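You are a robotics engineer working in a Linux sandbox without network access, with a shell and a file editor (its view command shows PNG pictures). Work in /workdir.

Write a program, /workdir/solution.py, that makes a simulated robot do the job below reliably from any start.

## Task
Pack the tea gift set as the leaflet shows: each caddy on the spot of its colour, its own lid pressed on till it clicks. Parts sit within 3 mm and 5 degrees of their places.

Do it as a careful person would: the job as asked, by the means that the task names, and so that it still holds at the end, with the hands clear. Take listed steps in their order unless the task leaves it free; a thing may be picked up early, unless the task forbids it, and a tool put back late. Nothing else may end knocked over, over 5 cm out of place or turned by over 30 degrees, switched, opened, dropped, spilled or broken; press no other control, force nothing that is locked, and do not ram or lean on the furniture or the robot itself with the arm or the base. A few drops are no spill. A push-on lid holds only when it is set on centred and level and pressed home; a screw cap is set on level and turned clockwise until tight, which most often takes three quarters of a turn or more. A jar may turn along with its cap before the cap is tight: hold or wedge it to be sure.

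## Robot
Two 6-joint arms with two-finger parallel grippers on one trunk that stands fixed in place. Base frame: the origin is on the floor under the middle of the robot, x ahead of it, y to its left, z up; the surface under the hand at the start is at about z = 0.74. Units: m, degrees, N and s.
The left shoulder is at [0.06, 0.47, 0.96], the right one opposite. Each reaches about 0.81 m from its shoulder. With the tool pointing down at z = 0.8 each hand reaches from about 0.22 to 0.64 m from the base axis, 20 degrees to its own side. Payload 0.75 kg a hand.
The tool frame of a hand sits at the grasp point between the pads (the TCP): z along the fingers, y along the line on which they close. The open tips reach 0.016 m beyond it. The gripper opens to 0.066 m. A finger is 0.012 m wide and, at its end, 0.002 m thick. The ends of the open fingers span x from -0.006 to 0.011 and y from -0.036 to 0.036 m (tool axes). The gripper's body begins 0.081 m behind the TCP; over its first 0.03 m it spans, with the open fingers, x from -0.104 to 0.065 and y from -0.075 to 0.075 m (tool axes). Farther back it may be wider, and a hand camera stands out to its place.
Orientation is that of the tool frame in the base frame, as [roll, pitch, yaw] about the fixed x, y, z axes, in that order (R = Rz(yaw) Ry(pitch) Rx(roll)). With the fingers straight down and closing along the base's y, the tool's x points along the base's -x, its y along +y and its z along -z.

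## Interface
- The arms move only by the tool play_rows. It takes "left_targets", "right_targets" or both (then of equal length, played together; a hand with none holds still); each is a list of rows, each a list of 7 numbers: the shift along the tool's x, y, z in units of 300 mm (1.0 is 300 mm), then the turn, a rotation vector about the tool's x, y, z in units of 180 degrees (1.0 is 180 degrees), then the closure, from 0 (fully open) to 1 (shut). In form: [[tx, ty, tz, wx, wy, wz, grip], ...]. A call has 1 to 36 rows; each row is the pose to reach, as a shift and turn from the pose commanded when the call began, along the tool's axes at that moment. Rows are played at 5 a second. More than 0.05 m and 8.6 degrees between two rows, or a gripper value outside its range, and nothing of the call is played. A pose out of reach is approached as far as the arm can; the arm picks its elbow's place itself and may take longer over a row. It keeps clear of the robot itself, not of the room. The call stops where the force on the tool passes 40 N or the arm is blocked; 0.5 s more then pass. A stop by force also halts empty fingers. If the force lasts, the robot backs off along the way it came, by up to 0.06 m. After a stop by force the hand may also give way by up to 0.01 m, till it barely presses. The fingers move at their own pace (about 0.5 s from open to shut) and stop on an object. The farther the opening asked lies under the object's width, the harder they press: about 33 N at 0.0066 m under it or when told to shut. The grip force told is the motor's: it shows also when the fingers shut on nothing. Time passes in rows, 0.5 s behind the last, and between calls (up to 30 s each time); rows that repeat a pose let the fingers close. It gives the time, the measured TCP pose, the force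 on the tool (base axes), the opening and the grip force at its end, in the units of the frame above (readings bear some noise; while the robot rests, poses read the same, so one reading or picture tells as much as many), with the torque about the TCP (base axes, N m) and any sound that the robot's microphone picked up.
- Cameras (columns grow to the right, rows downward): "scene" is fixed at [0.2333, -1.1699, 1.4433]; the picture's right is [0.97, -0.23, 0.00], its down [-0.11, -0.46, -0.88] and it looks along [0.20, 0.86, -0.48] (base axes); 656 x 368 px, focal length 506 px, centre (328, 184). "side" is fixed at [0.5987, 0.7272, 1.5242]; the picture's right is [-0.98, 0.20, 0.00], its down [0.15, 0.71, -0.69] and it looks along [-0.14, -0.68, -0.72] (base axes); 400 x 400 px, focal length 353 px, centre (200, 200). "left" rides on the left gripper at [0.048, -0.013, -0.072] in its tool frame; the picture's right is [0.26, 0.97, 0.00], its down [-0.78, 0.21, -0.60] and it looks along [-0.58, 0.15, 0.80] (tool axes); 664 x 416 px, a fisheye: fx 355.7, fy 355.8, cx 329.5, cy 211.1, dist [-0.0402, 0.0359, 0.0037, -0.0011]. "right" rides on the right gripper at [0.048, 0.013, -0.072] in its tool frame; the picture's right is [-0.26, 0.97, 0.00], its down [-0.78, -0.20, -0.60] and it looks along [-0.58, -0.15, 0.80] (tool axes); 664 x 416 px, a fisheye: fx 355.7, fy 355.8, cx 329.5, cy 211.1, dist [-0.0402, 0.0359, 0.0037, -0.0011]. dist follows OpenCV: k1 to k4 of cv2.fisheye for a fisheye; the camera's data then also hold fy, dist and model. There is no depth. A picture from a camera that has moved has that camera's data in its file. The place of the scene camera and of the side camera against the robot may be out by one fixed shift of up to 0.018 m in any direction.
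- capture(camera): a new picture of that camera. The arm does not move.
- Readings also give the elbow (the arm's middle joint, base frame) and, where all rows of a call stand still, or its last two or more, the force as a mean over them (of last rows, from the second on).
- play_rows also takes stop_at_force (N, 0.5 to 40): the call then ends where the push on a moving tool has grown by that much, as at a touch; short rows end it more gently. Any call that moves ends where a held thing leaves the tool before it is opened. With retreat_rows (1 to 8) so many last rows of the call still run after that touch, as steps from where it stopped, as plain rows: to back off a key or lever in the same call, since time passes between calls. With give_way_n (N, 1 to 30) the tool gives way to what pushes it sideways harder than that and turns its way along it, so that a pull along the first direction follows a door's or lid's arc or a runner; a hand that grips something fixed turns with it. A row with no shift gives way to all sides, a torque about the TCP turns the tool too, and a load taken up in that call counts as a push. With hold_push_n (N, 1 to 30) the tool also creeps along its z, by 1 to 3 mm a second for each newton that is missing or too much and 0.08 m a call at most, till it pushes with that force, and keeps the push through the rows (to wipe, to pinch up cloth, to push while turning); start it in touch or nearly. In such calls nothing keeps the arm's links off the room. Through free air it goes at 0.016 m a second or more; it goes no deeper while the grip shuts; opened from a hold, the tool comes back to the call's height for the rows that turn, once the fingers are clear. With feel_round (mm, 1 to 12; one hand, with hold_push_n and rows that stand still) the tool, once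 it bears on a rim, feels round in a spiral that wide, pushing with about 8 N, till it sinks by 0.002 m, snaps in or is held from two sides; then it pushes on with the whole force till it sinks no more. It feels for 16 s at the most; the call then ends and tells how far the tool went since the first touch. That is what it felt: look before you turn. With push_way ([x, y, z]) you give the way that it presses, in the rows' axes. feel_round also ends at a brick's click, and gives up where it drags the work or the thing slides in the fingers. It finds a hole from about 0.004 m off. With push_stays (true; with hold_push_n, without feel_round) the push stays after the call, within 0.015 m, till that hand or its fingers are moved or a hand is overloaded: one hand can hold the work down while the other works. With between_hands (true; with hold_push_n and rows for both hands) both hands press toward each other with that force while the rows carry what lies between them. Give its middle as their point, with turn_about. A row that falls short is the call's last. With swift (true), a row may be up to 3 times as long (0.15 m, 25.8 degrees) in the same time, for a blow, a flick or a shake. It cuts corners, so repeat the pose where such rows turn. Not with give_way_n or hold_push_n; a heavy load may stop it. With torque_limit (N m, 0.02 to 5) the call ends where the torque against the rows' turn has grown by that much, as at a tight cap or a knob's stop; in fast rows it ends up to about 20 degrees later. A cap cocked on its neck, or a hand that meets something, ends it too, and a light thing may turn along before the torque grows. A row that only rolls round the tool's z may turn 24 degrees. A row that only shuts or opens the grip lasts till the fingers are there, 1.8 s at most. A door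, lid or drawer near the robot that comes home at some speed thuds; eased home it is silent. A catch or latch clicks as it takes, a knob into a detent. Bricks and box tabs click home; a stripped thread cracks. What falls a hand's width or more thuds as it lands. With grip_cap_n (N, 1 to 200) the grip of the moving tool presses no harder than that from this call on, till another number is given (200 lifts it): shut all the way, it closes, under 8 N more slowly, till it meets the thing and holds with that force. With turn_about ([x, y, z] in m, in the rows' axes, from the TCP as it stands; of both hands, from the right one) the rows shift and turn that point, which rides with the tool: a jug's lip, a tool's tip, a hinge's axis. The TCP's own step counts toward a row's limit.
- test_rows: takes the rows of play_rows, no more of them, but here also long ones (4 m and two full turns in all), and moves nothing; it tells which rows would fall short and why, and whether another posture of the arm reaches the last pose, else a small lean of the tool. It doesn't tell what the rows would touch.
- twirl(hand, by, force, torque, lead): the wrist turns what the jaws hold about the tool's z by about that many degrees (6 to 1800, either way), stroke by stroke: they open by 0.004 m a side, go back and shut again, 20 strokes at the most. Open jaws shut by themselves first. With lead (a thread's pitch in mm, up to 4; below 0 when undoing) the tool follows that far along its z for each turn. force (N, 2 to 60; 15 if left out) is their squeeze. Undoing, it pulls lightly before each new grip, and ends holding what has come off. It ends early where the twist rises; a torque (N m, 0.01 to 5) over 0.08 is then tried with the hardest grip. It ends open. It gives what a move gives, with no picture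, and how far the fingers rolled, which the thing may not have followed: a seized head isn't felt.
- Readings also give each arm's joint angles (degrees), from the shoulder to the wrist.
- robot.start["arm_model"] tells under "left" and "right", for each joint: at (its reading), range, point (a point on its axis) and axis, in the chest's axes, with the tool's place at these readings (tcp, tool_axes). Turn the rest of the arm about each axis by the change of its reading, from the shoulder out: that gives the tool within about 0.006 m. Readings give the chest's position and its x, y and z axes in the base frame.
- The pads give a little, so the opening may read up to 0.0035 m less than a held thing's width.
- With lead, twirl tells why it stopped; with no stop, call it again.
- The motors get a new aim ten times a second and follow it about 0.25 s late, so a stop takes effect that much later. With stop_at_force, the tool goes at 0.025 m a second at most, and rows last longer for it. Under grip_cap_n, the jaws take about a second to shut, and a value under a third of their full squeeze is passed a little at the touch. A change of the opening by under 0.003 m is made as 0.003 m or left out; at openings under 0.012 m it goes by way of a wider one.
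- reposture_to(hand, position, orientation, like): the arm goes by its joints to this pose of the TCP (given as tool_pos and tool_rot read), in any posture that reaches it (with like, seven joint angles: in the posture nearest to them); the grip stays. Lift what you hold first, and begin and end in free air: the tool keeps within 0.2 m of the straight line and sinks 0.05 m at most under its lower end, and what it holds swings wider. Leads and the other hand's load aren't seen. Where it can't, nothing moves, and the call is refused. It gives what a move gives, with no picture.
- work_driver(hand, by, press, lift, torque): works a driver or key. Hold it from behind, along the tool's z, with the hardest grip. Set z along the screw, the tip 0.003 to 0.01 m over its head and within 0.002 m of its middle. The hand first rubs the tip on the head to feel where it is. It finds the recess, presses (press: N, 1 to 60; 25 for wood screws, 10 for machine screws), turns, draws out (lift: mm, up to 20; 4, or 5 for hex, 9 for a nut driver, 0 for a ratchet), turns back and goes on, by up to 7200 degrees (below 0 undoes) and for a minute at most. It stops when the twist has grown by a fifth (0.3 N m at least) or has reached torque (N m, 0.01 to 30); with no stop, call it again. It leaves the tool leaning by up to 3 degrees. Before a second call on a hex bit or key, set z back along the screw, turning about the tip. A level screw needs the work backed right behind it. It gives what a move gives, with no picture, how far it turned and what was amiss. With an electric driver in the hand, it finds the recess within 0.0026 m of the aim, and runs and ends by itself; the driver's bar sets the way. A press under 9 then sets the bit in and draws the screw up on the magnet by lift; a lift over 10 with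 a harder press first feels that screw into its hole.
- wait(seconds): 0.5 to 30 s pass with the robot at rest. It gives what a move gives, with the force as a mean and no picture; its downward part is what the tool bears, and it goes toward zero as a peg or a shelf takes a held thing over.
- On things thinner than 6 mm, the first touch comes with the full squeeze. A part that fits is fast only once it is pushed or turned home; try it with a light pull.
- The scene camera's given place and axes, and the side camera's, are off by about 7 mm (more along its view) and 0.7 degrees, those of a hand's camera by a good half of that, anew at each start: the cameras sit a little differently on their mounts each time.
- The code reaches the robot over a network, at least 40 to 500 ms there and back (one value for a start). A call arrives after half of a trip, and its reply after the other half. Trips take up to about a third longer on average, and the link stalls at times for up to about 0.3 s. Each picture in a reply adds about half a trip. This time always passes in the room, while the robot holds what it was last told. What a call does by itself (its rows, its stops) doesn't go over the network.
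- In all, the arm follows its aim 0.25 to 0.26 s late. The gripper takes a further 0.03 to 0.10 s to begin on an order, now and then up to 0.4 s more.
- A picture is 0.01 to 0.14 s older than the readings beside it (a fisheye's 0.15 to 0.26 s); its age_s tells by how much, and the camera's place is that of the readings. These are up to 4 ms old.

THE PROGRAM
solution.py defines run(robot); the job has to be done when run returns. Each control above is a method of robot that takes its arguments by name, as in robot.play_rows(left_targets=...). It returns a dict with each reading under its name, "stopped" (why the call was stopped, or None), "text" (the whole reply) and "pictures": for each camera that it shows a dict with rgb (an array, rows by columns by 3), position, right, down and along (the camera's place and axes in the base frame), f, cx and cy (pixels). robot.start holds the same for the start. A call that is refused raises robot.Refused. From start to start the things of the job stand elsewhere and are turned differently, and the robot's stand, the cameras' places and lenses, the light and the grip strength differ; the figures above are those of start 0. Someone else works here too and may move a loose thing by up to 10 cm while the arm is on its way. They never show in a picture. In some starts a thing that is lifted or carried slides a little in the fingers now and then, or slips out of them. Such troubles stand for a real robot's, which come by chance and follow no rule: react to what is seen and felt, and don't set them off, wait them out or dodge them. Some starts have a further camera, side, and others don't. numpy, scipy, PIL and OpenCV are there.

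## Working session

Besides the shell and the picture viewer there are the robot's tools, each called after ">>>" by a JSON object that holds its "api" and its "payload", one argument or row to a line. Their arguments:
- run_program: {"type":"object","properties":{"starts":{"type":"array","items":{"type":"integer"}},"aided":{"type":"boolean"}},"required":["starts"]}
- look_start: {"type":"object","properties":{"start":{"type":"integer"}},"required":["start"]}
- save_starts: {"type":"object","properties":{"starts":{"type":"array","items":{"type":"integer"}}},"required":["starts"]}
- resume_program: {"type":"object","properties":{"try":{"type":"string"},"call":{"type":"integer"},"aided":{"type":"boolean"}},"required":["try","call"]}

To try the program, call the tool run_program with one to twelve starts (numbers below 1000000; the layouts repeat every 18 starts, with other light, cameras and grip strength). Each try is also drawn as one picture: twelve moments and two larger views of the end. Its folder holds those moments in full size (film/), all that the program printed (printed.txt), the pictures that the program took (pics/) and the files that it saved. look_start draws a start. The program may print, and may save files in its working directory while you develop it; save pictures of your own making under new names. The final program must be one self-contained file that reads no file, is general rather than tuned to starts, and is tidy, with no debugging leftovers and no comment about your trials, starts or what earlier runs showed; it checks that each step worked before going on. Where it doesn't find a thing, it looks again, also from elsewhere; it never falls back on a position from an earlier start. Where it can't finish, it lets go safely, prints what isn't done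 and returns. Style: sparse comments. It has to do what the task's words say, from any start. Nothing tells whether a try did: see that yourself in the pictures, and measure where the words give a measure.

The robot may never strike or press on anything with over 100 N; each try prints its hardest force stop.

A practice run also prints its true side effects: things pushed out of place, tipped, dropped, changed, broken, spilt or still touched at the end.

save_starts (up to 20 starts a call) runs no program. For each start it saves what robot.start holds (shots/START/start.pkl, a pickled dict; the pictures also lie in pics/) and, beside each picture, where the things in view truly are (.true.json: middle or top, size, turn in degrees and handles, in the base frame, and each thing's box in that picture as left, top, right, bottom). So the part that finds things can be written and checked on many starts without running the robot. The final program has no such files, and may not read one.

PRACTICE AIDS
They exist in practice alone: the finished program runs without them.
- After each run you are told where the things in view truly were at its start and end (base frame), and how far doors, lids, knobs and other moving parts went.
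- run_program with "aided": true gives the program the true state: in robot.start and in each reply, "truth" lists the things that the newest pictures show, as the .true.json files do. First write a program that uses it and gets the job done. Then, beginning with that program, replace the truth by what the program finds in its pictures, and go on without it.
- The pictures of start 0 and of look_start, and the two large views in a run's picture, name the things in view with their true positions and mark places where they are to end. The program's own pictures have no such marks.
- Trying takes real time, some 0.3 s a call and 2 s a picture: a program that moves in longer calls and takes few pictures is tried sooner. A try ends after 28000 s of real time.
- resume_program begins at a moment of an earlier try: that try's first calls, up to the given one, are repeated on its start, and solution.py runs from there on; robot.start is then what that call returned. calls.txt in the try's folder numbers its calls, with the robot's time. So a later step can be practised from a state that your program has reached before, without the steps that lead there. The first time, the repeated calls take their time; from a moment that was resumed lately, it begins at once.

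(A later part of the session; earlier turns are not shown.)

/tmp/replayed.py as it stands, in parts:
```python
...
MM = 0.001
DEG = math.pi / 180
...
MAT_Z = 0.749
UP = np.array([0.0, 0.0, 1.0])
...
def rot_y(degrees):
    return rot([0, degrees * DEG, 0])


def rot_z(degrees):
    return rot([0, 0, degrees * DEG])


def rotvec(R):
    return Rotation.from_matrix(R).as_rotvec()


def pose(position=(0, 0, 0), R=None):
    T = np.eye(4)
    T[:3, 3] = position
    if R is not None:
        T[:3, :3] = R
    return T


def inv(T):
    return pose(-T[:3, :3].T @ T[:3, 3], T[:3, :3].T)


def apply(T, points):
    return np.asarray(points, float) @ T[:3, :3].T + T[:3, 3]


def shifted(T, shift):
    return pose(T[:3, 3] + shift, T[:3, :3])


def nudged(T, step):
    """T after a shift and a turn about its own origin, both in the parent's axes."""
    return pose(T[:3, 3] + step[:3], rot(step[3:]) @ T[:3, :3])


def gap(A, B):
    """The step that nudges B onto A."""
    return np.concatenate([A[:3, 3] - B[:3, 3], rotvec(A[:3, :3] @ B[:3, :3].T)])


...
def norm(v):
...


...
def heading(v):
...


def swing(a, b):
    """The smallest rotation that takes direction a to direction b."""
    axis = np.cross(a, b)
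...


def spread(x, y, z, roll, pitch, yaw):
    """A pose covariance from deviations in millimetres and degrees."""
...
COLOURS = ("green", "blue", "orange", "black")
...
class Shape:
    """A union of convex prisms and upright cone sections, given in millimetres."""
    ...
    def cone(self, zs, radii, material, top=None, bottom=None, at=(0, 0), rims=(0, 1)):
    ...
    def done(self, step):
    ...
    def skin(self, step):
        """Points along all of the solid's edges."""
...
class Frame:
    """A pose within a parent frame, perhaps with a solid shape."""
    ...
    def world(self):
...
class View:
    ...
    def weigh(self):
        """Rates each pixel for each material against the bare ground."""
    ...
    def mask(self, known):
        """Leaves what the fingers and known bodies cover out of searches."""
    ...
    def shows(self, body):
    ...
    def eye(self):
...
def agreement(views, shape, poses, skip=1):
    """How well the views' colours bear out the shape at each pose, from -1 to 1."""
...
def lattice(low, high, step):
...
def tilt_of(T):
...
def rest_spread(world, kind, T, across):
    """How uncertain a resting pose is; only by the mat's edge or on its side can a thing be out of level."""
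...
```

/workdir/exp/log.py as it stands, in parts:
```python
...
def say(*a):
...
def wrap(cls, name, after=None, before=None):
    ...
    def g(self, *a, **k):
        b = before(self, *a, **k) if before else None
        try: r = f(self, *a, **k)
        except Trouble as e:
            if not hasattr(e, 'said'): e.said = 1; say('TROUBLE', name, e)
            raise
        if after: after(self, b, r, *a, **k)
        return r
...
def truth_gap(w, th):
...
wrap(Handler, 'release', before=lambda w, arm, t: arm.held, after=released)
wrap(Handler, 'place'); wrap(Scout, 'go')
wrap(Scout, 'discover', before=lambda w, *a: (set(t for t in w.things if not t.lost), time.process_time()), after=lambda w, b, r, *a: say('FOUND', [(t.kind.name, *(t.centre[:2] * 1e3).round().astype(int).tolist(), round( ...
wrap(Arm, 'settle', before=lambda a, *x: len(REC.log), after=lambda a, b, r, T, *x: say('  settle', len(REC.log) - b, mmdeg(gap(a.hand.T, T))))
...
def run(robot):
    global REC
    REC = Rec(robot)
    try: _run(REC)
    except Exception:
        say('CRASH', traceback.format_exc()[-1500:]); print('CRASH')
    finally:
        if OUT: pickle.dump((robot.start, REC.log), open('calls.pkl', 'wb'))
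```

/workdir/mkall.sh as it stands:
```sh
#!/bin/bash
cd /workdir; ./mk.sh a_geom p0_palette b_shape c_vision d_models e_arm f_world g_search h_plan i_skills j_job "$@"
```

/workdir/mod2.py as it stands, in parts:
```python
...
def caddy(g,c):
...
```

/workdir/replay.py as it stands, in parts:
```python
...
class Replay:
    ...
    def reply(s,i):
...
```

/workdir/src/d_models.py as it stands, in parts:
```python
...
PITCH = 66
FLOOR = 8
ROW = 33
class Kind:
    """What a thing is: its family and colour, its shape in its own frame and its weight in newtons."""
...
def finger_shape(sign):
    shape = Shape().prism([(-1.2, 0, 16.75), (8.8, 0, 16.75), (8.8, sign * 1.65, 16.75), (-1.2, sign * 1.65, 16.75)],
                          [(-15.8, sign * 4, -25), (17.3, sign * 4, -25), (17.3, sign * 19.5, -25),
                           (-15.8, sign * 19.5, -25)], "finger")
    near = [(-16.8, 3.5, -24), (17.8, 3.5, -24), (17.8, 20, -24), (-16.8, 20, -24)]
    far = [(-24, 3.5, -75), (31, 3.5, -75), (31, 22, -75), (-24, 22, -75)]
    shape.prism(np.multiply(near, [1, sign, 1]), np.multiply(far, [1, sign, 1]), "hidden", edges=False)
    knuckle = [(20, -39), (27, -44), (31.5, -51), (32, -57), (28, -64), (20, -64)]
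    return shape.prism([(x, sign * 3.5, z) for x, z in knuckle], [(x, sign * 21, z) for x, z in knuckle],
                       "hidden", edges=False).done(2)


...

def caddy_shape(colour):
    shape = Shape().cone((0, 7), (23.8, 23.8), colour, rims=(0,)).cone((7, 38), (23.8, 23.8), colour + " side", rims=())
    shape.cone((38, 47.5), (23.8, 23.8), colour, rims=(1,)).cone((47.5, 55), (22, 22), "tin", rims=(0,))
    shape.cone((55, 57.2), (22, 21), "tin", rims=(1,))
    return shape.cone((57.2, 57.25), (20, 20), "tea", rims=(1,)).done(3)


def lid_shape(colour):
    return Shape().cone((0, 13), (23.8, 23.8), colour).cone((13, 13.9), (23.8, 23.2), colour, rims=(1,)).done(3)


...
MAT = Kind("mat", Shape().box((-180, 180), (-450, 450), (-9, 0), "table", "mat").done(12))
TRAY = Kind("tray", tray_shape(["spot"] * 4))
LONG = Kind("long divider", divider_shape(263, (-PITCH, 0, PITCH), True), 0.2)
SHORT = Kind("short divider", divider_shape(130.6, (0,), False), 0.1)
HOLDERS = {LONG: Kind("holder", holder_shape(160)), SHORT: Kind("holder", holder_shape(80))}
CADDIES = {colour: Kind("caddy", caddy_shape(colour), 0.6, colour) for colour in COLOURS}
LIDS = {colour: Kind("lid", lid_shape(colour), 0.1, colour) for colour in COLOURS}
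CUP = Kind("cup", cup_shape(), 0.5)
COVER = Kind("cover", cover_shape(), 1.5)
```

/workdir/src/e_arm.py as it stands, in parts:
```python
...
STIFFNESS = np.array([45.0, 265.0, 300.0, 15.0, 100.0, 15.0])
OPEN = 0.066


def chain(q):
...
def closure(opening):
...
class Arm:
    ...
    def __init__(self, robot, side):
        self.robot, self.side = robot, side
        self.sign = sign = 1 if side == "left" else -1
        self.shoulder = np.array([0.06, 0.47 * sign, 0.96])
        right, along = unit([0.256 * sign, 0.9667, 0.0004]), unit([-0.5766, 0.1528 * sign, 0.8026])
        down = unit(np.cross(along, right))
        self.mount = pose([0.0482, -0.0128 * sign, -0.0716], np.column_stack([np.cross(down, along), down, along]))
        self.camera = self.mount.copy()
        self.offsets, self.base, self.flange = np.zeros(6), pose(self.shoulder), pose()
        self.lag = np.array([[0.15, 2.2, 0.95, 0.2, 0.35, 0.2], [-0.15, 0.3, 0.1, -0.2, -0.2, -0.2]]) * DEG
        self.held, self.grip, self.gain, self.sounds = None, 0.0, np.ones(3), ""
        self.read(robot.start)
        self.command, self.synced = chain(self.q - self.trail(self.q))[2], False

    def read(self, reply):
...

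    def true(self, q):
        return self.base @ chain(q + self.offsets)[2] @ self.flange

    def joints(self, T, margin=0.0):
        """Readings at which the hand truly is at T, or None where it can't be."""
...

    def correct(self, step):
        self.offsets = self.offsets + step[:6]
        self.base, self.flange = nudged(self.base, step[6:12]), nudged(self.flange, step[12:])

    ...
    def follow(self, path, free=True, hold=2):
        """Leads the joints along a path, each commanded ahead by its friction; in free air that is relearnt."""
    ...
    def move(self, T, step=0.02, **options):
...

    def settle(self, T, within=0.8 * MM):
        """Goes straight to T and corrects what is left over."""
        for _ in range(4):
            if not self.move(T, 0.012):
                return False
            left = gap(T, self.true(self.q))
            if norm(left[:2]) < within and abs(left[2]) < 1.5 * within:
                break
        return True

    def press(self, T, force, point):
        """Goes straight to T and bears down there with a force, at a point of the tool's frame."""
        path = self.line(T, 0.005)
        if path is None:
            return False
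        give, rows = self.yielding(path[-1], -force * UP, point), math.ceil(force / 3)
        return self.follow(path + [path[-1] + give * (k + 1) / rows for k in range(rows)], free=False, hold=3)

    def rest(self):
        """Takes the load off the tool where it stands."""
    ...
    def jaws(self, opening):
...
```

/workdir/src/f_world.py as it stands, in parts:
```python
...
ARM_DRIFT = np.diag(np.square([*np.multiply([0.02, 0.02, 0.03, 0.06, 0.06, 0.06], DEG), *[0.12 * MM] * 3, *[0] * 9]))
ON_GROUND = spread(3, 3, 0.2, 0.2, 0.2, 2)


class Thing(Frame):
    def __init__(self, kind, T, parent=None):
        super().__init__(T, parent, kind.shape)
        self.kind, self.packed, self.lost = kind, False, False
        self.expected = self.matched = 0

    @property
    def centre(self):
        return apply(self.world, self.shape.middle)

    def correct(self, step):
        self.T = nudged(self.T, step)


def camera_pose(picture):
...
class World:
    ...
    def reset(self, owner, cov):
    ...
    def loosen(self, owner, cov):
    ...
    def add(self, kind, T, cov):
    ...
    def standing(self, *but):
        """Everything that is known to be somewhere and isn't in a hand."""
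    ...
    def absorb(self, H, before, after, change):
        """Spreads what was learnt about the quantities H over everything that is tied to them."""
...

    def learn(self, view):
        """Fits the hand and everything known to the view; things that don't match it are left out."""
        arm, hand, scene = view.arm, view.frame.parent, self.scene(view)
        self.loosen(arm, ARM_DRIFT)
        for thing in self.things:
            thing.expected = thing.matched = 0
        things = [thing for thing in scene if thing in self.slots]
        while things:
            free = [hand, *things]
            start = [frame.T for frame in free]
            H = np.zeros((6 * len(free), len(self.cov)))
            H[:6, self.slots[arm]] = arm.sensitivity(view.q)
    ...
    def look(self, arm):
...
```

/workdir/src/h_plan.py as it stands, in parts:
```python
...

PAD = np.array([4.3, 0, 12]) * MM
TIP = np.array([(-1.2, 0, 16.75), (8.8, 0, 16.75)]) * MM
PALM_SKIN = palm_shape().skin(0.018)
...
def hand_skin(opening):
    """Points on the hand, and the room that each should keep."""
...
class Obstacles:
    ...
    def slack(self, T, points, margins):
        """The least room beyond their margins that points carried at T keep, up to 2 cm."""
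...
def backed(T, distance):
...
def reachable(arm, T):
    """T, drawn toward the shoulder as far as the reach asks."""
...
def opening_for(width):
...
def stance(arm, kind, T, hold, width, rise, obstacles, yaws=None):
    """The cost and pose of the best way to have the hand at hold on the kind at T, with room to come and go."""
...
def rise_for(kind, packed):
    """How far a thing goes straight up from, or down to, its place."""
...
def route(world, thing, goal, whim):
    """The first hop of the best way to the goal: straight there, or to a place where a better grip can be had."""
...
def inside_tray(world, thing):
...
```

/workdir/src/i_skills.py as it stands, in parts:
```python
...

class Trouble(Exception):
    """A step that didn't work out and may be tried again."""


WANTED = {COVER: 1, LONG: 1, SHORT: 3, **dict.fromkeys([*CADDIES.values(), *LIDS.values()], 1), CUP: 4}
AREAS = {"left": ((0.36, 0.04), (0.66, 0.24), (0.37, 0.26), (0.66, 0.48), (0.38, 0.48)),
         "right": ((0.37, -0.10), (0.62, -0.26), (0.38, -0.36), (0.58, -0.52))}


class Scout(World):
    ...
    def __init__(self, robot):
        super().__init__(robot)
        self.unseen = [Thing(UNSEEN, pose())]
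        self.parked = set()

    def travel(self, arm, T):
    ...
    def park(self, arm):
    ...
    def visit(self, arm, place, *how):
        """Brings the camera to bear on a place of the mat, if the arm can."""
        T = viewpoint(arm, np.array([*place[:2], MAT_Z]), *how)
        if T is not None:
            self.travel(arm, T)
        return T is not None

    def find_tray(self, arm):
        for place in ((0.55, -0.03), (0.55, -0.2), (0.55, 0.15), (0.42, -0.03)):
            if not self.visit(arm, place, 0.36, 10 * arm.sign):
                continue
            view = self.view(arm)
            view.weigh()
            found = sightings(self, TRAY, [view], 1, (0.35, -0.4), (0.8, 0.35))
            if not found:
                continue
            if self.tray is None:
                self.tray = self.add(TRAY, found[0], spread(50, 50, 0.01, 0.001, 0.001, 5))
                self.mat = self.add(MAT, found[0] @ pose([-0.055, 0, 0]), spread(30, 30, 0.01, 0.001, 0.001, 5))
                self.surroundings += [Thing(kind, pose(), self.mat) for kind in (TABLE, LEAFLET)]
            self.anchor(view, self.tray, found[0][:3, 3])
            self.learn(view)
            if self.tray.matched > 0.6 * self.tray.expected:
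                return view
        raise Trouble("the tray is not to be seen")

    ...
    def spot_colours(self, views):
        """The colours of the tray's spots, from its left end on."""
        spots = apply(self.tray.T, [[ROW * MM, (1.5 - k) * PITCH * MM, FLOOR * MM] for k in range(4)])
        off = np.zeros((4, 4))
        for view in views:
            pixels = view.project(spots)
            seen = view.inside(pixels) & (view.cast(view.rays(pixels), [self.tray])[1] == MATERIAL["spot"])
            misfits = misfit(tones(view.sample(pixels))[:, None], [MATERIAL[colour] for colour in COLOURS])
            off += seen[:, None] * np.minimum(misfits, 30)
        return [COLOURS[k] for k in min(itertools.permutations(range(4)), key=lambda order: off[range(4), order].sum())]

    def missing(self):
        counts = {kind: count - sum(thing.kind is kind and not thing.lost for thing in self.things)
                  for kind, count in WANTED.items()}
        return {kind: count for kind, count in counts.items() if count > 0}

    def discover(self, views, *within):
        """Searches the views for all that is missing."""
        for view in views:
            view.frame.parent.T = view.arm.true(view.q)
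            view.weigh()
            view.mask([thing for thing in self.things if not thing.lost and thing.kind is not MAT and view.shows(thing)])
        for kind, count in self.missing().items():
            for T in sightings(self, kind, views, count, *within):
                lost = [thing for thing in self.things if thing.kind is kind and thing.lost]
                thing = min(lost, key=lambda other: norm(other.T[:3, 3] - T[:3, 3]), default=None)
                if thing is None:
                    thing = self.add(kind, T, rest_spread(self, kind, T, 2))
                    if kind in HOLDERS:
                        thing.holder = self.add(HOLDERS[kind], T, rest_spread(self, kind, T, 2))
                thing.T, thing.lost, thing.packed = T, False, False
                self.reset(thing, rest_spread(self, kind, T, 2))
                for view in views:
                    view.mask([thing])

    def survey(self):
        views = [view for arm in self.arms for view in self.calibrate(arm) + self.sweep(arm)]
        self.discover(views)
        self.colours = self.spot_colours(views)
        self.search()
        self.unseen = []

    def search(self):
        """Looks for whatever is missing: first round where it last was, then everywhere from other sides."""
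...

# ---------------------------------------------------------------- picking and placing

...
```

View /workdir/v/r.png

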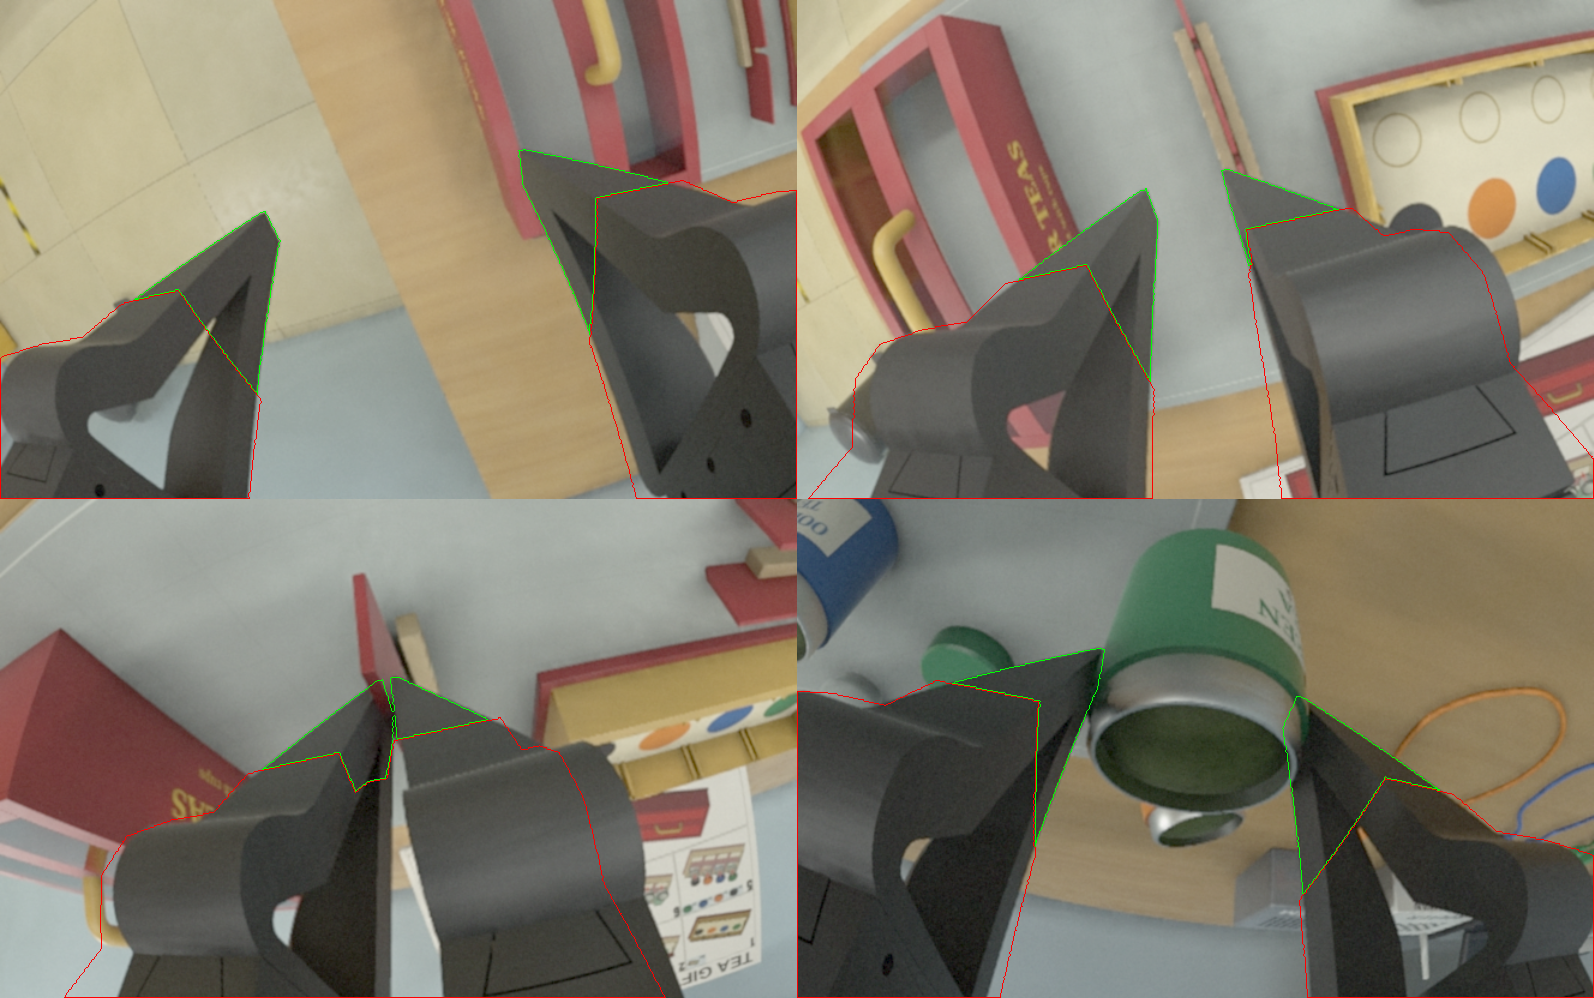

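```bash
cd /workdir && python - <<'E'
s=open('src/d_models.py').read()
s=s.replace("knuckle = [(20, -39), (27, -44), (31.5, -51), (32, -57), (28, -64), (20, -64)]","knuckle = [(20, -39), (26, -44), (30.5, -51), (31.5, -57), (28, -64), (20, -64)]").replace("(x, sign * 21, z) for x, z in knuckle","(x, sign * 25, z) for x, z in knuckle").replace("(31, 22, -75), (-24, 22, -75)","(31, 25, -75), (-24, 25, -75)")
a=s.index('def caddy_shape');b=s.index('def lid_shape')
s=s[:a]+'''def caddy_shape(colour, closed):
    shape = Shape().cone((0, 7), (23.8, 23.8), colour, rims=(0,)).cone((7, 38), (23.8, 23.8), colour + " side", rims=())
    if closed:
        return shape.cone((38, 60.5), (23.8, 23.8), colour, rims=(1,)).cone((60.5, 61.4), (23.8, 23.2), colour).done(3)
    shape.cone((38, 47.5), (23.8, 23.8), colour, rims=(1,)).cone((47.5, 55), (22, 22), "tin", rims=(0,))
    shape.cone((55, 57.2), (22, 21), "tin", rims=(1,))
    return shape.cone((57.2, 57.25), (20, 20), "tea", rims=(1,)).done(3)


'''+s[b:]
s=s.replace('''CADDIES = {colour: Kind("caddy", caddy_shape(colour), 0.6, colour) for colour in COLOURS}
''','''CADDIES = {colour: Kind("caddy", caddy_shape(colour, False), 0.6, colour) for colour in COLOURS}
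CLOSED = {colour: Kind("caddy", caddy_shape(colour, True), 0.7, colour) for colour in COLOURS}
''')
open('src/d_models.py','w').write(s)

s=open('src/e_arm.py').read()
a=s.index('    def settle(');b=s.index('    def press(')
s=s[:a]+'''    def miss(self, T):
        """How far the fingertips, or the foot of what they hold, are from where they would be at T: across and up."""
        points = PAD[None]
        if self.held:
            low, high = self.held.shape.low, self.held.shape.high
            points = apply(self.held.T, np.outer([0] if self.held.kind.round else [-1, 1], [high[0], 0, low[2]]))
        off = apply(self.hand.T, points) - apply(T, points)
        return np.linalg.norm(off[:, :2], axis=1).max(), off[:, 2].mean()

    def settle(self, T, within=1 * MM):
        """Goes straight to T and corrects what is left over."""
        for _ in range(4):
            across, up = self.miss(T)
            if across < within and abs(up) < 1.5 * within:
                break
            if not self.move(T, 0.012):
                return False
        return True

'''+s[b:]
s=s.replace("OPEN = 0.066\n","OPEN = 0.066\nPAD = np.array([4.3, 0, 12]) * MM\n")
open('src/e_arm.py','w').write(s)
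s=open('src/h_plan.py').read()
s=s.replace("PAD = np.array([4.3, 0, 12]) * MM\n","")
open('src/h_plan.py','w').write(s)

s=open('src/f_world.py').read()
s=s.replace("ON_GROUND = spread(3, 3, 0.2, 0.2, 0.2, 2)\n","")
s=s.replace('''    def correct(self, step):
        self.T = nudged(self.T, step)
''','''    @property
    def share(self):
        """How much of its outline the last picture bore out."""
        return self.matched / (self.expected + 5)

    def correct(self, step):
        self.T = nudged(self.T, step)
''')
s=s.replace('''    def learn(self, view):
        """Fits the hand and everything known to the view; things that don't match it are left out."""
        arm, hand, scene = view.arm, view.frame.parent, self.scene(view)
''','''    def level(self, thing, z):
        """Takes in that the thing stands flat at a height."""
        H = np.zeros((3, len(self.cov)))
        H[:, self.slots[thing]] = np.eye(6)[2:5]
        change = np.array([z - thing.T[2, 3], *rotvec(swing(thing.T[:3, 2], UP))[:2]])
        self.absorb(H, H @ self.cov @ H.T + spread(0, 0, 0.2, 0.2, 0.2, 0)[2:5, 2:5], 0, change)

    def learn(self, view):
        """Fits the hand and everything known to the view; things that don't match it are left out."""
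        arm, hand = view.arm, view.frame.parent
        hand.T = arm.true(view.q)
        scene = self.scene(view)
''')
open('src/f_world.py','w').write(s)

s=open('src/i_skills.py').read()
s=s[:s.index('# ---------------------------------------------------------------- picking and placing')].rstrip()+'\n'
s=s.replace('''class Trouble(Exception):
    """A step that didn't work out and may be tried again."""
''','''class Trouble(Exception):
    """A step that didn't work out and may be tried again."""


def must(condition, otherwise):
    if not condition:
        raise Trouble(otherwise)
''')
s=s.replace("        self.parked = set()\n","        self.parked, self.wanted = set(), dict(WANTED)\n")
s=s.replace("for kind, count in WANTED.items()}","for kind, count in self.wanted.items()}")
s=s.replace('''        if path is None:
            raise Trouble(f"the {arm.side} hand has no free way")
        if not arm.follow(path, hold=3):
            raise Trouble(f"the {arm.side} arm was stopped on its way")
''','''        must(path, f"the {arm.side} hand has no free way")
        must(arm.follow(path, hold=3), f"the {arm.side} arm was stopped on its way")
''')
s=s.replace('''        if T is not None:
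            self.travel(arm, T)
        return T is not None
''','''        if T is not None:
            arm.grip = arm.grip if arm.held else 0.0
            self.travel(arm, T)
        return T is not None
''')
s=s.replace('''                self.tray = self.add(TRAY, found[0], spread(50, 50, 0.01, 0.001, 0.001, 5))
                self.mat = self.add(MAT, found[0] @ pose([-0.055, 0, 0]), spread(30, 30, 0.01, 0.001, 0.001, 5))
''','''                self.tray = self.add(TRAY, found[0], FURNITURE)
                self.mat = self.add(MAT, found[0] @ pose([-0.055, 0, 0]), FURNITURE)
''')
s=s.replace('AREAS = {','FURNITURE = spread(40, 40, 0.01, 0.001, 0.001, 5)\nAREAS = {')
s=s.replace("rest_spread(self, kind, T, 2)","rest_spread(self, kind, T, 4)")
s=s.replace('''        self.discover(views)
        self.colours''','''        self.discover(views)
        for view in views:
            self.learn(view)
        self.colours''')
s=s.replace('''                for view in views:
                    view.mask([thing])
''','''                for view in views:
                    view.mask([thing])
''')
open('src/i_skills.py','w').write(s)
E
cat > src/k_hands.py <<'E'


# ---------------------------------------------------------------- picking and placing

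# Heights over its place at which each family is lined up and by which it has entered, and the force that seats it.
SEATING = {"long divider": (0.035, 0.022, 4), "short divider": (0.035, 0.022, 4), "caddy": (0.005, None, 0.5),
           "lid": (0.013, None, 15), "cup": (0.005, None, 0.5), "cover": (0.038, 0.022, 3)}


def aligned(kind, target, T):
    """The pose that looks the same as target and is nearest to T."""
    if kind.round:
        return pose(target[:3, 3], swing(T[:3, 2], target[:3, 2]) @ T[:3, :3])
    return target if target[:3, 0] @ T[:3, 0] > 0 else target @ pose(R=rot_z(180))


def misplacement(thing, target):
    """How far a thing is from a place: across, in height at its highest end, and in degrees."""
    T = thing.world
    home = aligned(thing.kind, target.world, T)
    off = apply(T, thing.shape.middle) - apply(home, thing.shape.middle)
    size = thing.shape.high[:2]
    return norm(off[:2]), off[2] + np.abs(T[2, :2]) @ size * (not thing.kind.round), norm(gap(T, home)[3:]) / DEG


def pinched(kind, T):
    """A pose in the hand's frame after the closing fingers have centred the thing."""
    if kind in HOLDERS:
        grip, turn = PAD, swing(T[:3, 1], [0, np.sign(T[1, 1]), 0])
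        return pose(grip + turn @ (T[:3, 3] - grip) * [1, 0, 1], turn @ T[:3, :3])
    origin, axis = (T[:3, 3], T[:3, 2]) if kind.round else (apply(T, [0, 0, 0.1003]), T[:3, 0])
    grip, turn = origin + axis * (axis @ (PAD - origin)), swing(axis, axis * [1, 0, 1])
    return pose(grip * [1, 0, 1] + turn @ (T[:3, 3] - grip), turn @ T[:3, :3])


def slide_spread(thing, amount=1.0):
    """How a held thing may have slid and swung about the pads."""
    carry = np.eye(6)
    carry[:3, 3:] = np.cross(np.eye(3), thing.T[:3, 3] - PAD).T
    stiff = 0.4 if thing.kind in HOLDERS else 1.5
    return amount ** 2 * carry @ spread(2, 0.3, 2, stiff, 4, stiff) @ carry.T


class Handler(Scout):
    """Picks things up and sets them down, watching them all the while."""

    def watch(self, arm, thing):
        """Looks at a loose thing; whatever has gone from its place is marked as lost."""
        self.loosen(thing, rest_spread(self, thing.kind, thing.T, 1.5 if thing.kind.round else 0.4) / 2)
        view = self.look(arm)
        if thing.share < 0.6:
            self.loosen(thing, rest_spread(self, thing.kind, thing.T, 8))
            self.learn(view)
        for other in self.things:
            near = other.kind in self.wanted and not other.packed and norm(other.centre - view.eye) < 0.25
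            other.lost |= near and other.expected > 60 and other.share < 0.15
        thing.lost = thing.share < 0.4
        must(not any(other.lost for other in self.things if other.expected or other is thing), "something has moved")

    def inspect(self, arm, thing):
        """Looks at a flat thing from the side, where its length shows."""
        toward = heading(thing.centre - arm.shoulder)
        turn = min((-40, 0, 40), key=lambda turn: abs(rot_z(toward + turn)[:, 0] @ thing.T[:3, 0]))
        if self.visit(arm, thing.centre, 0.22 if thing.kind is LONG else 0.17, turn, 5, 0, 0.09):
            self.watch(arm, thing)

    def pick(self, thing, hop):
        arm, width, hold = hop.arm, hop.grip.width, inv(thing.T) @ hop.hand
        if thing.kind in HOLDERS:
            self.inspect(arm, thing)
        top = apply(thing.T, thing.shape.skin(0.05))[:, 2].max()
        depth = (top - apply(hop.hand, TIP)[:, 2].min() + 5 * MM) / -hop.hand[2, 2]
        far = backed(hop.hand, min(depth + 0.03, 0.075))
        far[2, 3] += max(0.0, MAT_Z + 0.07 - apply(far, TIP)[:, 2].min())
        arm.grip = closure(OPEN if thing.kind.round else opening_for(width) + 0.015)
        self.travel(arm, reachable(arm, far))
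        self.watch(arm, thing)
        self.confirm(arm, thing, hold, width)
        arm.grip, arm.low = closure(opening_for(width)), True
        must(arm.move(reachable(arm, backed(thing.T @ hold, min(depth, 0.05)))), "the approach was stopped")
        self.watch(arm, thing)
        self.confirm(arm, thing, hold, width)
        must(arm.settle(thing.T @ hold, 1.2 * MM), "the approach was stopped")
        must(norm(arm.miss(thing.T @ hold)) < 4 * MM, "the fingers met something")
        arm.jaws(width - 0.008)
        must(abs(arm.width - width) < min(7 * MM, 0.8 * width), f"the fingers missed the {thing.kind.name}")
        rise = rise_for(thing.kind, inside_tray(self, thing))
        thing.T, thing.parent, thing.packed = pinched(thing.kind, inv(arm.hand.T) @ thing.T), arm.hand, False
        arm.held, arm.span = thing, arm.width
        self.reset(thing, slide_spread(thing, 0.4))
        must(arm.move(reachable(arm, shifted(arm.hand.T, rise * UP)), 0.012), "the lift was stopped")
        arm.low = False
        self.check_hold(arm)

    def confirm(self, arm, thing, hold, width):
        """Makes sure that a planned grip still has room."""
        hand = thing.T @ hold
        room = Obstacles(self.standing(thing)).slack(hand, *hand_skin(opening_for(width)))
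        must(arm.joints(hand) is not None and room > -1 * MM, f"the {thing.kind.name} needs another grip")

    def check_hold(self, arm):
        """Sees how the thing now sits in the fingers."""
        thing = arm.held
        must(arm.holds(), f"the {thing.kind.name} has slipped out")
        self.loosen(thing, slide_spread(thing, 1 if thing.kind.round else 0.4))
        view = self.look(arm)
        if thing.share < 0.45:
            view.weigh()
            slides = np.array([pose(PAD + [x, 0, z], rot_y(turn)) @ pose(-PAD) @ thing.T
                               for x, z in lattice((-0.02, -0.02), (0.021, 0.021), 0.004) for turn in range(-40, 41, 4)])
            thing.T = slides[agreement([view], thing.shape, arm.hand.T @ slides).argmax()]
            self.reset(thing, slide_spread(thing))
            self.learn(view)
        must(thing.share > 0.3, f"the {thing.kind.name} isn't seen in the hand")

    def over(self, arm, target, height):
        """The hand's pose that has its load at a height over the target."""
        thing = arm.held
        return shifted(aligned(thing.kind, target.world, thing.world), height * UP) @ inv(thing.T)

    def carry(self, arm, target, rise):
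        """Brings the held thing over the target, in a stance from which it can be set down."""
        thing = arm.held
        for _ in range(3):
            obstacles = Obstacles(self.standing())
            hand = stance(arm, thing.kind, target.world, inv(thing.T), arm.width, rise, obstacles)[1]
            must(hand is not None, f"the {thing.kind.name} can't be set down in this grip")
            self.travel(arm, shifted(hand, rise * UP))
            self.check_hold(arm)
            hand = self.over(arm, target, 0)
            if arm.joints(hand) is not None and obstacles.slack(hand, *hand_skin(opening_for(arm.width))) > -1 * MM:
                return
        raise Trouble(f"the {thing.kind.name} keeps sliding")

    def line_up(self, arm, target, height, within):
        for _ in range(3):
            must(arm.settle(self.over(arm, target, height), within), "the descent was stopped")
            self.check_hold(arm)
            if arm.miss(self.over(arm, target, height))[0] < 1.2 * within:
                break

    def place(self, arm, target, final):
        thing = arm.held
        above, entered, force = SEATING[thing.kind.family] if final else (0.005, None, 0.5)
        self.carry(arm, target, rise_for(thing.kind, final))
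        arm.low, arm.sounds = True, ""
        self.line_up(arm, target, above, 1 * MM if final else 2.5 * MM)
        if entered:
            must(arm.move(self.over(arm, target, entered), 0.004, free=False), "the descent was stopped")
            self.check_hold(arm)
            must(misplacement(thing, target)[1] < entered + 6 * MM, f"the {thing.kind.name} doesn't go in")
        must(arm.press(self.over(arm, target, 0), force, thing.T[:3, 3]), "the descent was stopped")
        if force > 2:
            arm.rest()
        self.release(arm, target)

    def release(self, arm, target):
        thing, T = arm.held, arm.held.world
        arm.jaws(opening_for(arm.width + 2 * MM))
        thing.parent, arm.held = None, None
        thing.T = aligned(thing.kind, target.world, T)
        thing.T[:2, 3] = T[:2, 3]
        self.reset(thing, spread(1.5, 1.5, 2, 2, 2, 1) if tilt_of(T) < 45 else spread(5, 5, 2, 8, 8, 8))
        self.withdraw(arm)
        self.look(arm)

    def withdraw(self, arm):
        must(arm.move(reachable(arm, backed(arm.hand.T, 0.05)), 0.012), "the hand can't draw back")
        arm.low = False

    def recover(self, arm):
        """After a trouble: gives up a lost load, and gets the hand and what it holds into free air."""
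        if arm.held and not arm.holds():
            thing, arm.held = arm.held, None
            thing.T, thing.parent, thing.lost = thing.world, None, True
        if arm.low and arm.held:
            arm.move(reachable(arm, shifted(arm.hand.T, 0.035 * UP)), 0.012, free=False)
        elif arm.low:
            arm.jaws(min(OPEN, arm.width + 0.016))
            self.withdraw(arm)
        arm.low = False
E
cat > src/j_job.py <<'E'


# ---------------------------------------------------------------- the job

class Packer(Handler):
    def __init__(self, robot):
        super().__init__(robot)
        self.random = np.random.default_rng(1)

    def in_tray(self, x, y, yaw=0):
        return Frame(pose([x * MM, y * PITCH * MM, FLOOR * MM], rot_z(yaw)), self.tray)

    def of_kind(self, kind):
        return [thing for thing in self.things if thing.kind is kind]

    def steps(self):
        """The leaflet's steps in order: kinds and their places."""
        yield LONG, self.in_tray(0, 0, 90)
        for y in (-1, 0, 1):
            yield SHORT, self.in_tray(0, y)
        for k, colour in enumerate(self.colours):
            yield CADDIES[colour], self.in_tray(ROW, 1.5 - k)
        for colour in self.colours:
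            yield LIDS[colour], Frame(pose([0, 0, 0.0475]), self.of_kind(CADDIES[colour])[0])
        for y in (-1.5, -0.5, 0.5, 1.5):
            yield CUP, self.in_tray(-ROW, y)
        yield COVER, self.in_tray(0, 0, 90)

    def sits(self, thing, goal):
        across, up, turn = misplacement(thing, goal)
        if thing.share < 0.3 or abs(up) > 2.5 * MM or turn > 4:
            return False
        self.level(thing, goal.world[2, 3])
        return misplacement(thing, goal)[0] < 2.1 * MM

    def close(self, caddy, lid):
        """From now on the caddy and its lid are one thing."""
        self.things.remove(lid)
        self.wanted.update({lid.kind: 0, caddy.kind: 0, CLOSED[lid.kind.colour]: 1})
        caddy.kind = CLOSED[lid.kind.colour]
        caddy.shape = caddy.kind.shape

    def pack(self, kind, goal):
        for attempt in range(6):
            try:
                for arm in self.arms:
                    self.recover(arm)
                arm = next((arm for arm in self.arms if arm.held), None)
                if arm:
                    thing, final = arm.held, True
                    self.check_hold(arm)
                    self.place(arm, goal, True)
                else:
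                    self.search()
                    loose = [thing for thing in self.of_kind(kind) if not thing.packed and not thing.lost]
                    must(loose, f"the {kind.name} is not to be seen")
                    thing = min(loose, key=lambda thing: norm(thing.T[:3, 3] - goal.world[:3, 3]))
                    hop = route(self, thing, goal.world, lambda: self.random.uniform(0, 0.2 * attempt))
                    must(hop, f"there is no way to pack the {kind.name}")
                    self.pick(thing, hop)
                    arm, final = hop.arm, hop.final
                    self.place(arm, goal if final else Frame(hop.target), final)
                if final and self.sits(thing, goal):
                    thing.packed = True
                    if kind.family == "lid":
                        self.close(goal.parent, thing)
                    return True
            except Trouble:
                pass
        return False


def run(robot):
    packer = Packer(robot)
    packer.survey()
    for kind, goal in packer.steps():
        if not packer.pack(kind, goal):
            print("Not done:", kind.name)
            return
    for arm in packer.arms:
        packer.park(arm)
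E
python - <<'E'
s=open('/workdir/src/e_arm.py').read()
s=s.replace('''        self.held, self.grip, self.gain, self.sounds = None, 0.0, np.ones(3), ""
''','''        self.held, self.grip, self.gain, self.sounds = None, 0.0, np.ones(3), ""
        self.low, self.span = False, OPEN
''')
s=s.replace('''    def true(self, q):''','''    def holds(self):
        """Whether the fingers still stand on what they gripped."""
        return self.width > self.span - min(0.6 * self.span, 6 * MM) and self.reply[self.side + "_finger_force"] > 3

    def true(self, q):''')
open('/workdir/src/e_arm.py','w').write(s)
s=open('/workdir/exp/log.py').read()
s=s.replace("wrap(Handler, 'place'); wrap(Scout, 'go')","""wrap(Handler, 'place'); wrap(Scout, 'go'); wrap(Handler, 'withdraw')
wrap(Packer, 'sits', after=lambda w, b, r, th, goal: say('SITS' if r else 'NOT SEATED', th.kind.name, np.array(misplacement(th, goal)) * [1e3, 1e3, 1], truth_gap(w, th)))
_must = must
def must(c, o):
    if not c: say('TROUBLE', o)
    _must(c, o)""").replace("if not hasattr(e, 'said'): e.said = 1; say('TROUBLE', name, e)","pass").replace("t.kind in WANTED","t.kind in w.wanted")
s=s.replace("say('CRASH', traceback.format_exc()[-1500:])","say('CRASH', ' / '.join(l.strip() for l in traceback.format_exc().split('\\n') if 'File' in l or l[:1] not in ' ')[-700:])")
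open('/workdir/exp/log.py','w').write(s)
E
sed -i 's/i_skills j_job/i_skills k_hands j_job/' mkall.sh; ./mkall.sh exp/log.py exp/only.py; export OMP_NUM_THREADS=1; python replay.py runs/011_start36 44,46 cur say | cut -c1-700
```

```text
1876 solution.py
[42 84s] FOUND [('cover', 493, -408, 0), ('long divider', 490, -217, 0), ('short divider', 413, -17, 0), ('short divider', 373, -18, 0), ('short divider', 335, -22, 0), ('green caddy', 518, 431, 1), ('blue caddy', 527, 285, 0), ('orange caddy', 619, 449, 19), ('black caddy', 423, 382, 0), ('green lid', 598, 333, 0), ('blue lid', 326, 344, 0), ('orange lid', 356, 188, 0), ('black lid', 375, 112, 0), ('cup', 432, 211, 0), ('cup', 527, 199, 0), ('cup', 310, 416, 1), ('cup', 640, 242, 0)] missing [] 25s
[42 84s] PICK long divider right lean 28 x -35 cost 0.9 final at [ 490. -218.  764.] q [ 39.  30. 110. -46.  27.  76.]
[44 117s]  watch 130/131 moved [-0.   0.1  0.   0.1  0.  -0.1] est-true [-0.  -0.3 -0.6] tilt 0.1/0
[46 119s]  watch 87/89 moved [ 0.1  0.   0.   0.   0.  -0. ] est-true [ 0.1 -0.3 -0.5] tilt 0.1/0
```

>>> {"api": "run_program", "payload": {
  "starts": [36,90,108,72],
  "aided": true
}}

```text
start 36: the program ran to its end; ended at 295 s after 145 calls; force stops 0; side effects: tea short0 is still touched; picture: runs/013_start36/film.png
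truly, at the start (base frame, m): long divider middle [0.485, -0.22, 0.765], turned 0.0 degrees; short divider middle [0.33, -0.02, 0.765], turned -90.0 degrees; short divider middle [0.37, -0.02, 0.765], turned -90.0 degrees; short divider middle [0.41, -0.02, 0.765], turned -90.0 degrees; green tea caddy middle [0.518, 0.427, 0.778], turned -141.0 degrees; tea cup middle [0.639, 0.237, 0.773], turned 40.0 degrees; blue tea caddy middle [0.525, 0.28, 0.778], turned -90.0 degrees; tea cup middle [0.525, 0.195, 0.773], turned -90.0 degrees; orange tea caddy middle [0.619, 0.444, 0.775], turned 30.0 degrees; tea cup middle [0.431, 0.208, 0.773], turned 61.0 degrees; black tea caddy middle [0.423, 0.378, 0.778], turned -74.0 degrees; tea cup middle [0.31, 0.414, 0.773], turned 24.0 degrees; case cover middle [0.487, -0.41, 0.803], turned -1.0 degrees; green caddy lid middle [0.597, 0.329, 0.756], turned 73.0 degrees; blue caddy lid middle [0.325, 0.342, 0.756], turned -86.0 degrees; orange caddy lid middle [0.355, 0.186, 0.756], turned -81.0 degrees
truly, at the end (base frame, m): long divider middle [0.539, -0.021, 0.773], turned 90.0 degrees; short divider middle [0.53, 0.044, 0.839], turned 1.0 degrees; short divider middle [0.539, -0.02, 0.773], turned -180.0 degrees; short divider middle [0.54, -0.086, 0.773], turned -180.0 degrees; green tea caddy middle [0.518, 0.427, 0.778], turned -141.0 degrees; tea cup middle [0.639, 0.237, 0.773], turned 40.0 degrees; blue tea caddy middle [0.525, 0.28, 0.778], turned -90.0 degrees; tea cup middle [0.525, 0.195, 0.773], turned -90.0 degrees; orange tea caddy middle [0.619, 0.444, 0.775], turned 30.0 degrees; tea cup middle [0.431, 0.208, 0.773], turned 61.0 degrees; black tea caddy middle [0.423, 0.378, 0.778], turned -74.0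 degrees; tea cup middle [0.31, 0.414, 0.773], turned 24.0 degrees; case cover middle [0.487, -0.41, 0.803], turned -1.0 degrees; green caddy lid middle [0.597, 0.329, 0.756], turned 73.0 degrees; blue caddy lid middle [0.325, 0.342, 0.756], turned -86.0 degrees; orange caddy lid middle [0.355, 0.186, 0.756], turned -81.0 degrees
Not done: short divider

start 90: the program ran to its end; ended at 208 s after 98 calls; force stops 0; side effects: tea short2 is still touched; picture: runs/013_start90/film.png
truly, at the start (base frame, m): long divider middle [0.485, -0.22, 0.765], turned 0.0 degrees; short divider middle [0.33, -0.02, 0.765], turned -90.0 degrees; short divider middle [0.37, -0.02, 0.765], turned -90.0 degrees; short divider middle [0.41, -0.02, 0.765], turned -90.0 degrees; green tea caddy middle [0.518, 0.427, 0.778], turned -141.0 degrees; tea cup middle [0.639, 0.237, 0.773], turned 40.0 degrees; blue tea caddy middle [0.525, 0.28, 0.778], turned -90.0 degrees; tea cup middle [0.525, 0.195, 0.773], turned -90.0 degrees; orange tea caddy middle [0.619, 0.444, 0.775], turned 30.0 degrees; tea cup middle [0.431, 0.208, 0.773], turned 61.0 degrees; black tea caddy middle [0.423, 0.378, 0.778], turned -74.0 degrees; tea cup middle [0.31, 0.414, 0.773], turned 24.0 degrees; case cover middle [0.487, -0.41, 0.803], turned -1.0 degrees; green caddy lid middle [0.597, 0.329, 0.756], turned 73.0 degrees; blue caddy lid middle [0.325, 0.342, 0.756], turned -86.0 degrees; orange caddy lid middle [0.355, 0.186, 0.756], turned -81.0 degrees
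truly, at the end (base frame, m): long divider middle [0.539, -0.021, 0.773], turned 90.0 degrees; short divider middle [0.33, -0.02, 0.765], turned -90.0 degrees; short divider middle [0.37, -0.02, 0.765], turned -90.0 degrees; short divider middle [0.514, -0.085, 0.881], turned -180.0 degrees; green tea caddy middle [0.518, 0.427, 0.778], turned -141.0 degrees; tea cup middle [0.639, 0.237, 0.773], turned 40.0 degrees; blue tea caddy middle [0.525, 0.28, 0.778], turned -90.0 degrees; tea cup middle [0.525, 0.195, 0.773], turned -90.0 degrees; orange tea caddy middle [0.619, 0.444, 0.775], turned 30.0 degrees; tea cup middle [0.431, 0.208, 0.773], turned 61.0 degrees; black tea caddy middle [0.423, 0.378, 0.778], turned -74.0 degrees; tea cup middle [0.31, 0.414, 0.773], turned 24.0 degrees; case cover middle [0.487, -0.41, 0.803], turned -1.0 degrees; green caddy lid middle [0.597, 0.329, 0.756], turned 73.0 degrees; blue caddy lid middle [0.325, 0.342, 0.756], turned -85.0 degrees; orange caddy lid middle [0.355, 0.186, 0.756], turned -81.0 degrees
Not done: short divider

start 108: the program ran to its end; ended at 244 s after 82 calls; force stops 0; side effects: none; picture: runs/013_start108/film.png
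truly, at the start (base frame, m): long divider middle [0.485, -0.22, 0.765], turned 0.0 degrees; short divider middle [0.33, -0.02, 0.765], turned -90.0 degrees; short divider middle [0.37, -0.02, 0.765], turned -90.0 degrees; short divider middle [0.41, -0.02, 0.765], turned -90.0 degrees; green tea caddy middle [0.518, 0.427, 0.778], turned -141.0 degrees; tea cup middle [0.639, 0.237, 0.773], turned 40.0 degrees; blue tea caddy middle [0.525, 0.28, 0.778], turned -90.0 degrees; tea cup middle [0.525, 0.195, 0.773], turned -90.0 degrees; orange tea caddy middle [0.619, 0.444, 0.775], turned 30.0 degrees; tea cup middle [0.431, 0.208, 0.773], turned 61.0 degrees; black tea caddy middle [0.423, 0.378, 0.778], turned -74.0 degrees; tea cup middle [0.31, 0.414, 0.773], turned 24.0 degrees; case cover middle [0.487, -0.41, 0.803], turned -1.0 degrees; green caddy lid middle [0.597, 0.329, 0.756], turned 73.0 degrees; blue caddy lid middle [0.325, 0.342, 0.756], turned -86.0 degrees; orange caddy lid middle [0.355, 0.186, 0.756], turned -81.0 degrees
truly, at the end (base frame, m): long divider middle [0.485, -0.22, 0.765], turned 0.0 degrees; short divider middle [0.33, -0.02, 0.765], turned -90.0 degrees; short divider middle [0.37, -0.02, 0.765], turned -90.0 degrees; short divider middle [0.41, -0.02, 0.765], turned -90.0 degrees; green tea caddy middle [0.518, 0.427, 0.778], turned -141.0 degrees; tea cup middle [0.639, 0.237, 0.773], turned 40.0 degrees; blue tea caddy middle [0.525, 0.28, 0.778], turned -90.0 degrees; tea cup middle [0.525, 0.195, 0.773], turned -90.0 degrees; orange tea caddy middle [0.619, 0.444, 0.775], turned 30.0 degrees; tea cup middle [0.431, 0.208, 0.773], turned 61.0 degrees; black tea caddy middle [0.423, 0.378, 0.778], turned -74.0 degrees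; tea cup middle [0.31, 0.414, 0.773], turned 24.0 degrees; case cover middle [0.487, -0.41, 0.803], turned -1.0 degrees; green caddy lid middle [0.597, 0.329, 0.756], turned 73.0 degrees; blue caddy lid middle [0.325, 0.342, 0.756], turned -86.0 degrees; orange caddy lid middle [0.355, 0.186, 0.756], turned -81.0 degrees
CRASH

start 72: the program ran to its end; ended at 470 s after 252 calls; force stops 0; side effects: none; picture: runs/013_start72/film.png
truly, at the start (base frame, m): long divider middle [0.485, -0.22, 0.765], turned 0.0 degrees; short divider middle [0.33, -0.02, 0.765], turned -90.0 degrees; short divider middle [0.37, -0.02, 0.765], turned -90.0 degrees; short divider middle [0.41, -0.02, 0.765], turned -90.0 degrees; green tea caddy middle [0.518, 0.427, 0.778], turned -141.0 degrees; tea cup middle [0.639, 0.237, 0.773], turned 40.0 degrees; blue tea caddy middle [0.525, 0.28, 0.778], turned -90.0 degrees; tea cup middle [0.525, 0.195, 0.773], turned -90.0 degrees; orange tea caddy middle [0.619, 0.444, 0.775], turned 30.0 degrees; tea cup middle [0.431, 0.208, 0.773], turned 61.0 degrees; black tea caddy middle [0.423, 0.378, 0.778], turned -74.0 degrees; tea cup middle [0.31, 0.414, 0.773], turned 24.0 degrees; case cover middle [0.487, -0.41, 0.803], turned -1.0 degrees; green caddy lid middle [0.597, 0.329, 0.756], turned 73.0 degrees; blue caddy lid middle [0.325, 0.342, 0.756], turned -86.0 degrees; orange caddy lid middle [0.355, 0.186, 0.756], turned -81.0 degrees
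truly, at the end (base frame, m): long divider middle [0.485, -0.22, 0.765], turned 0.0 degrees; short divider middle [0.33, -0.02, 0.765], turned -90.0 degrees; short divider middle [0.37, -0.02, 0.765], turned -90.0 degrees; short divider middle [0.41, -0.02, 0.765], turned -90.0 degrees; green tea caddy middle [0.518, 0.427, 0.778], turned -141.0 degrees; tea cup middle [0.507, 0.014, 0.781], turned 11.0 degrees; blue tea caddy middle [0.525, 0.28, 0.778], turned -90.0 degrees; tea cup middle [0.506, -0.118, 0.781], turned 165.0 degrees; orange tea caddy middle [0.619, 0.444, 0.775], turned 30.0 degrees; tea cup middle [0.507, -0.053, 0.781], turned 16.0 degrees; black tea caddy middle [0.423, 0.378, 0.778], turned -74.0 degrees; tea cup middle [0.506, 0.074, 0.781], turned -95.0 degrees; case cover middle [0.487, -0.41, 0.803], turned -1.0 degrees; green caddy lid middle [0.597, 0.329, 0.756], turned 73.0 degrees; blue caddy lid middle [0.325, 0.342, 0.756], turned -86.0 degrees; orange caddy lid middle [0.355, 0.186, 0.756], turned -81.0 degrees
Not done: cup
```

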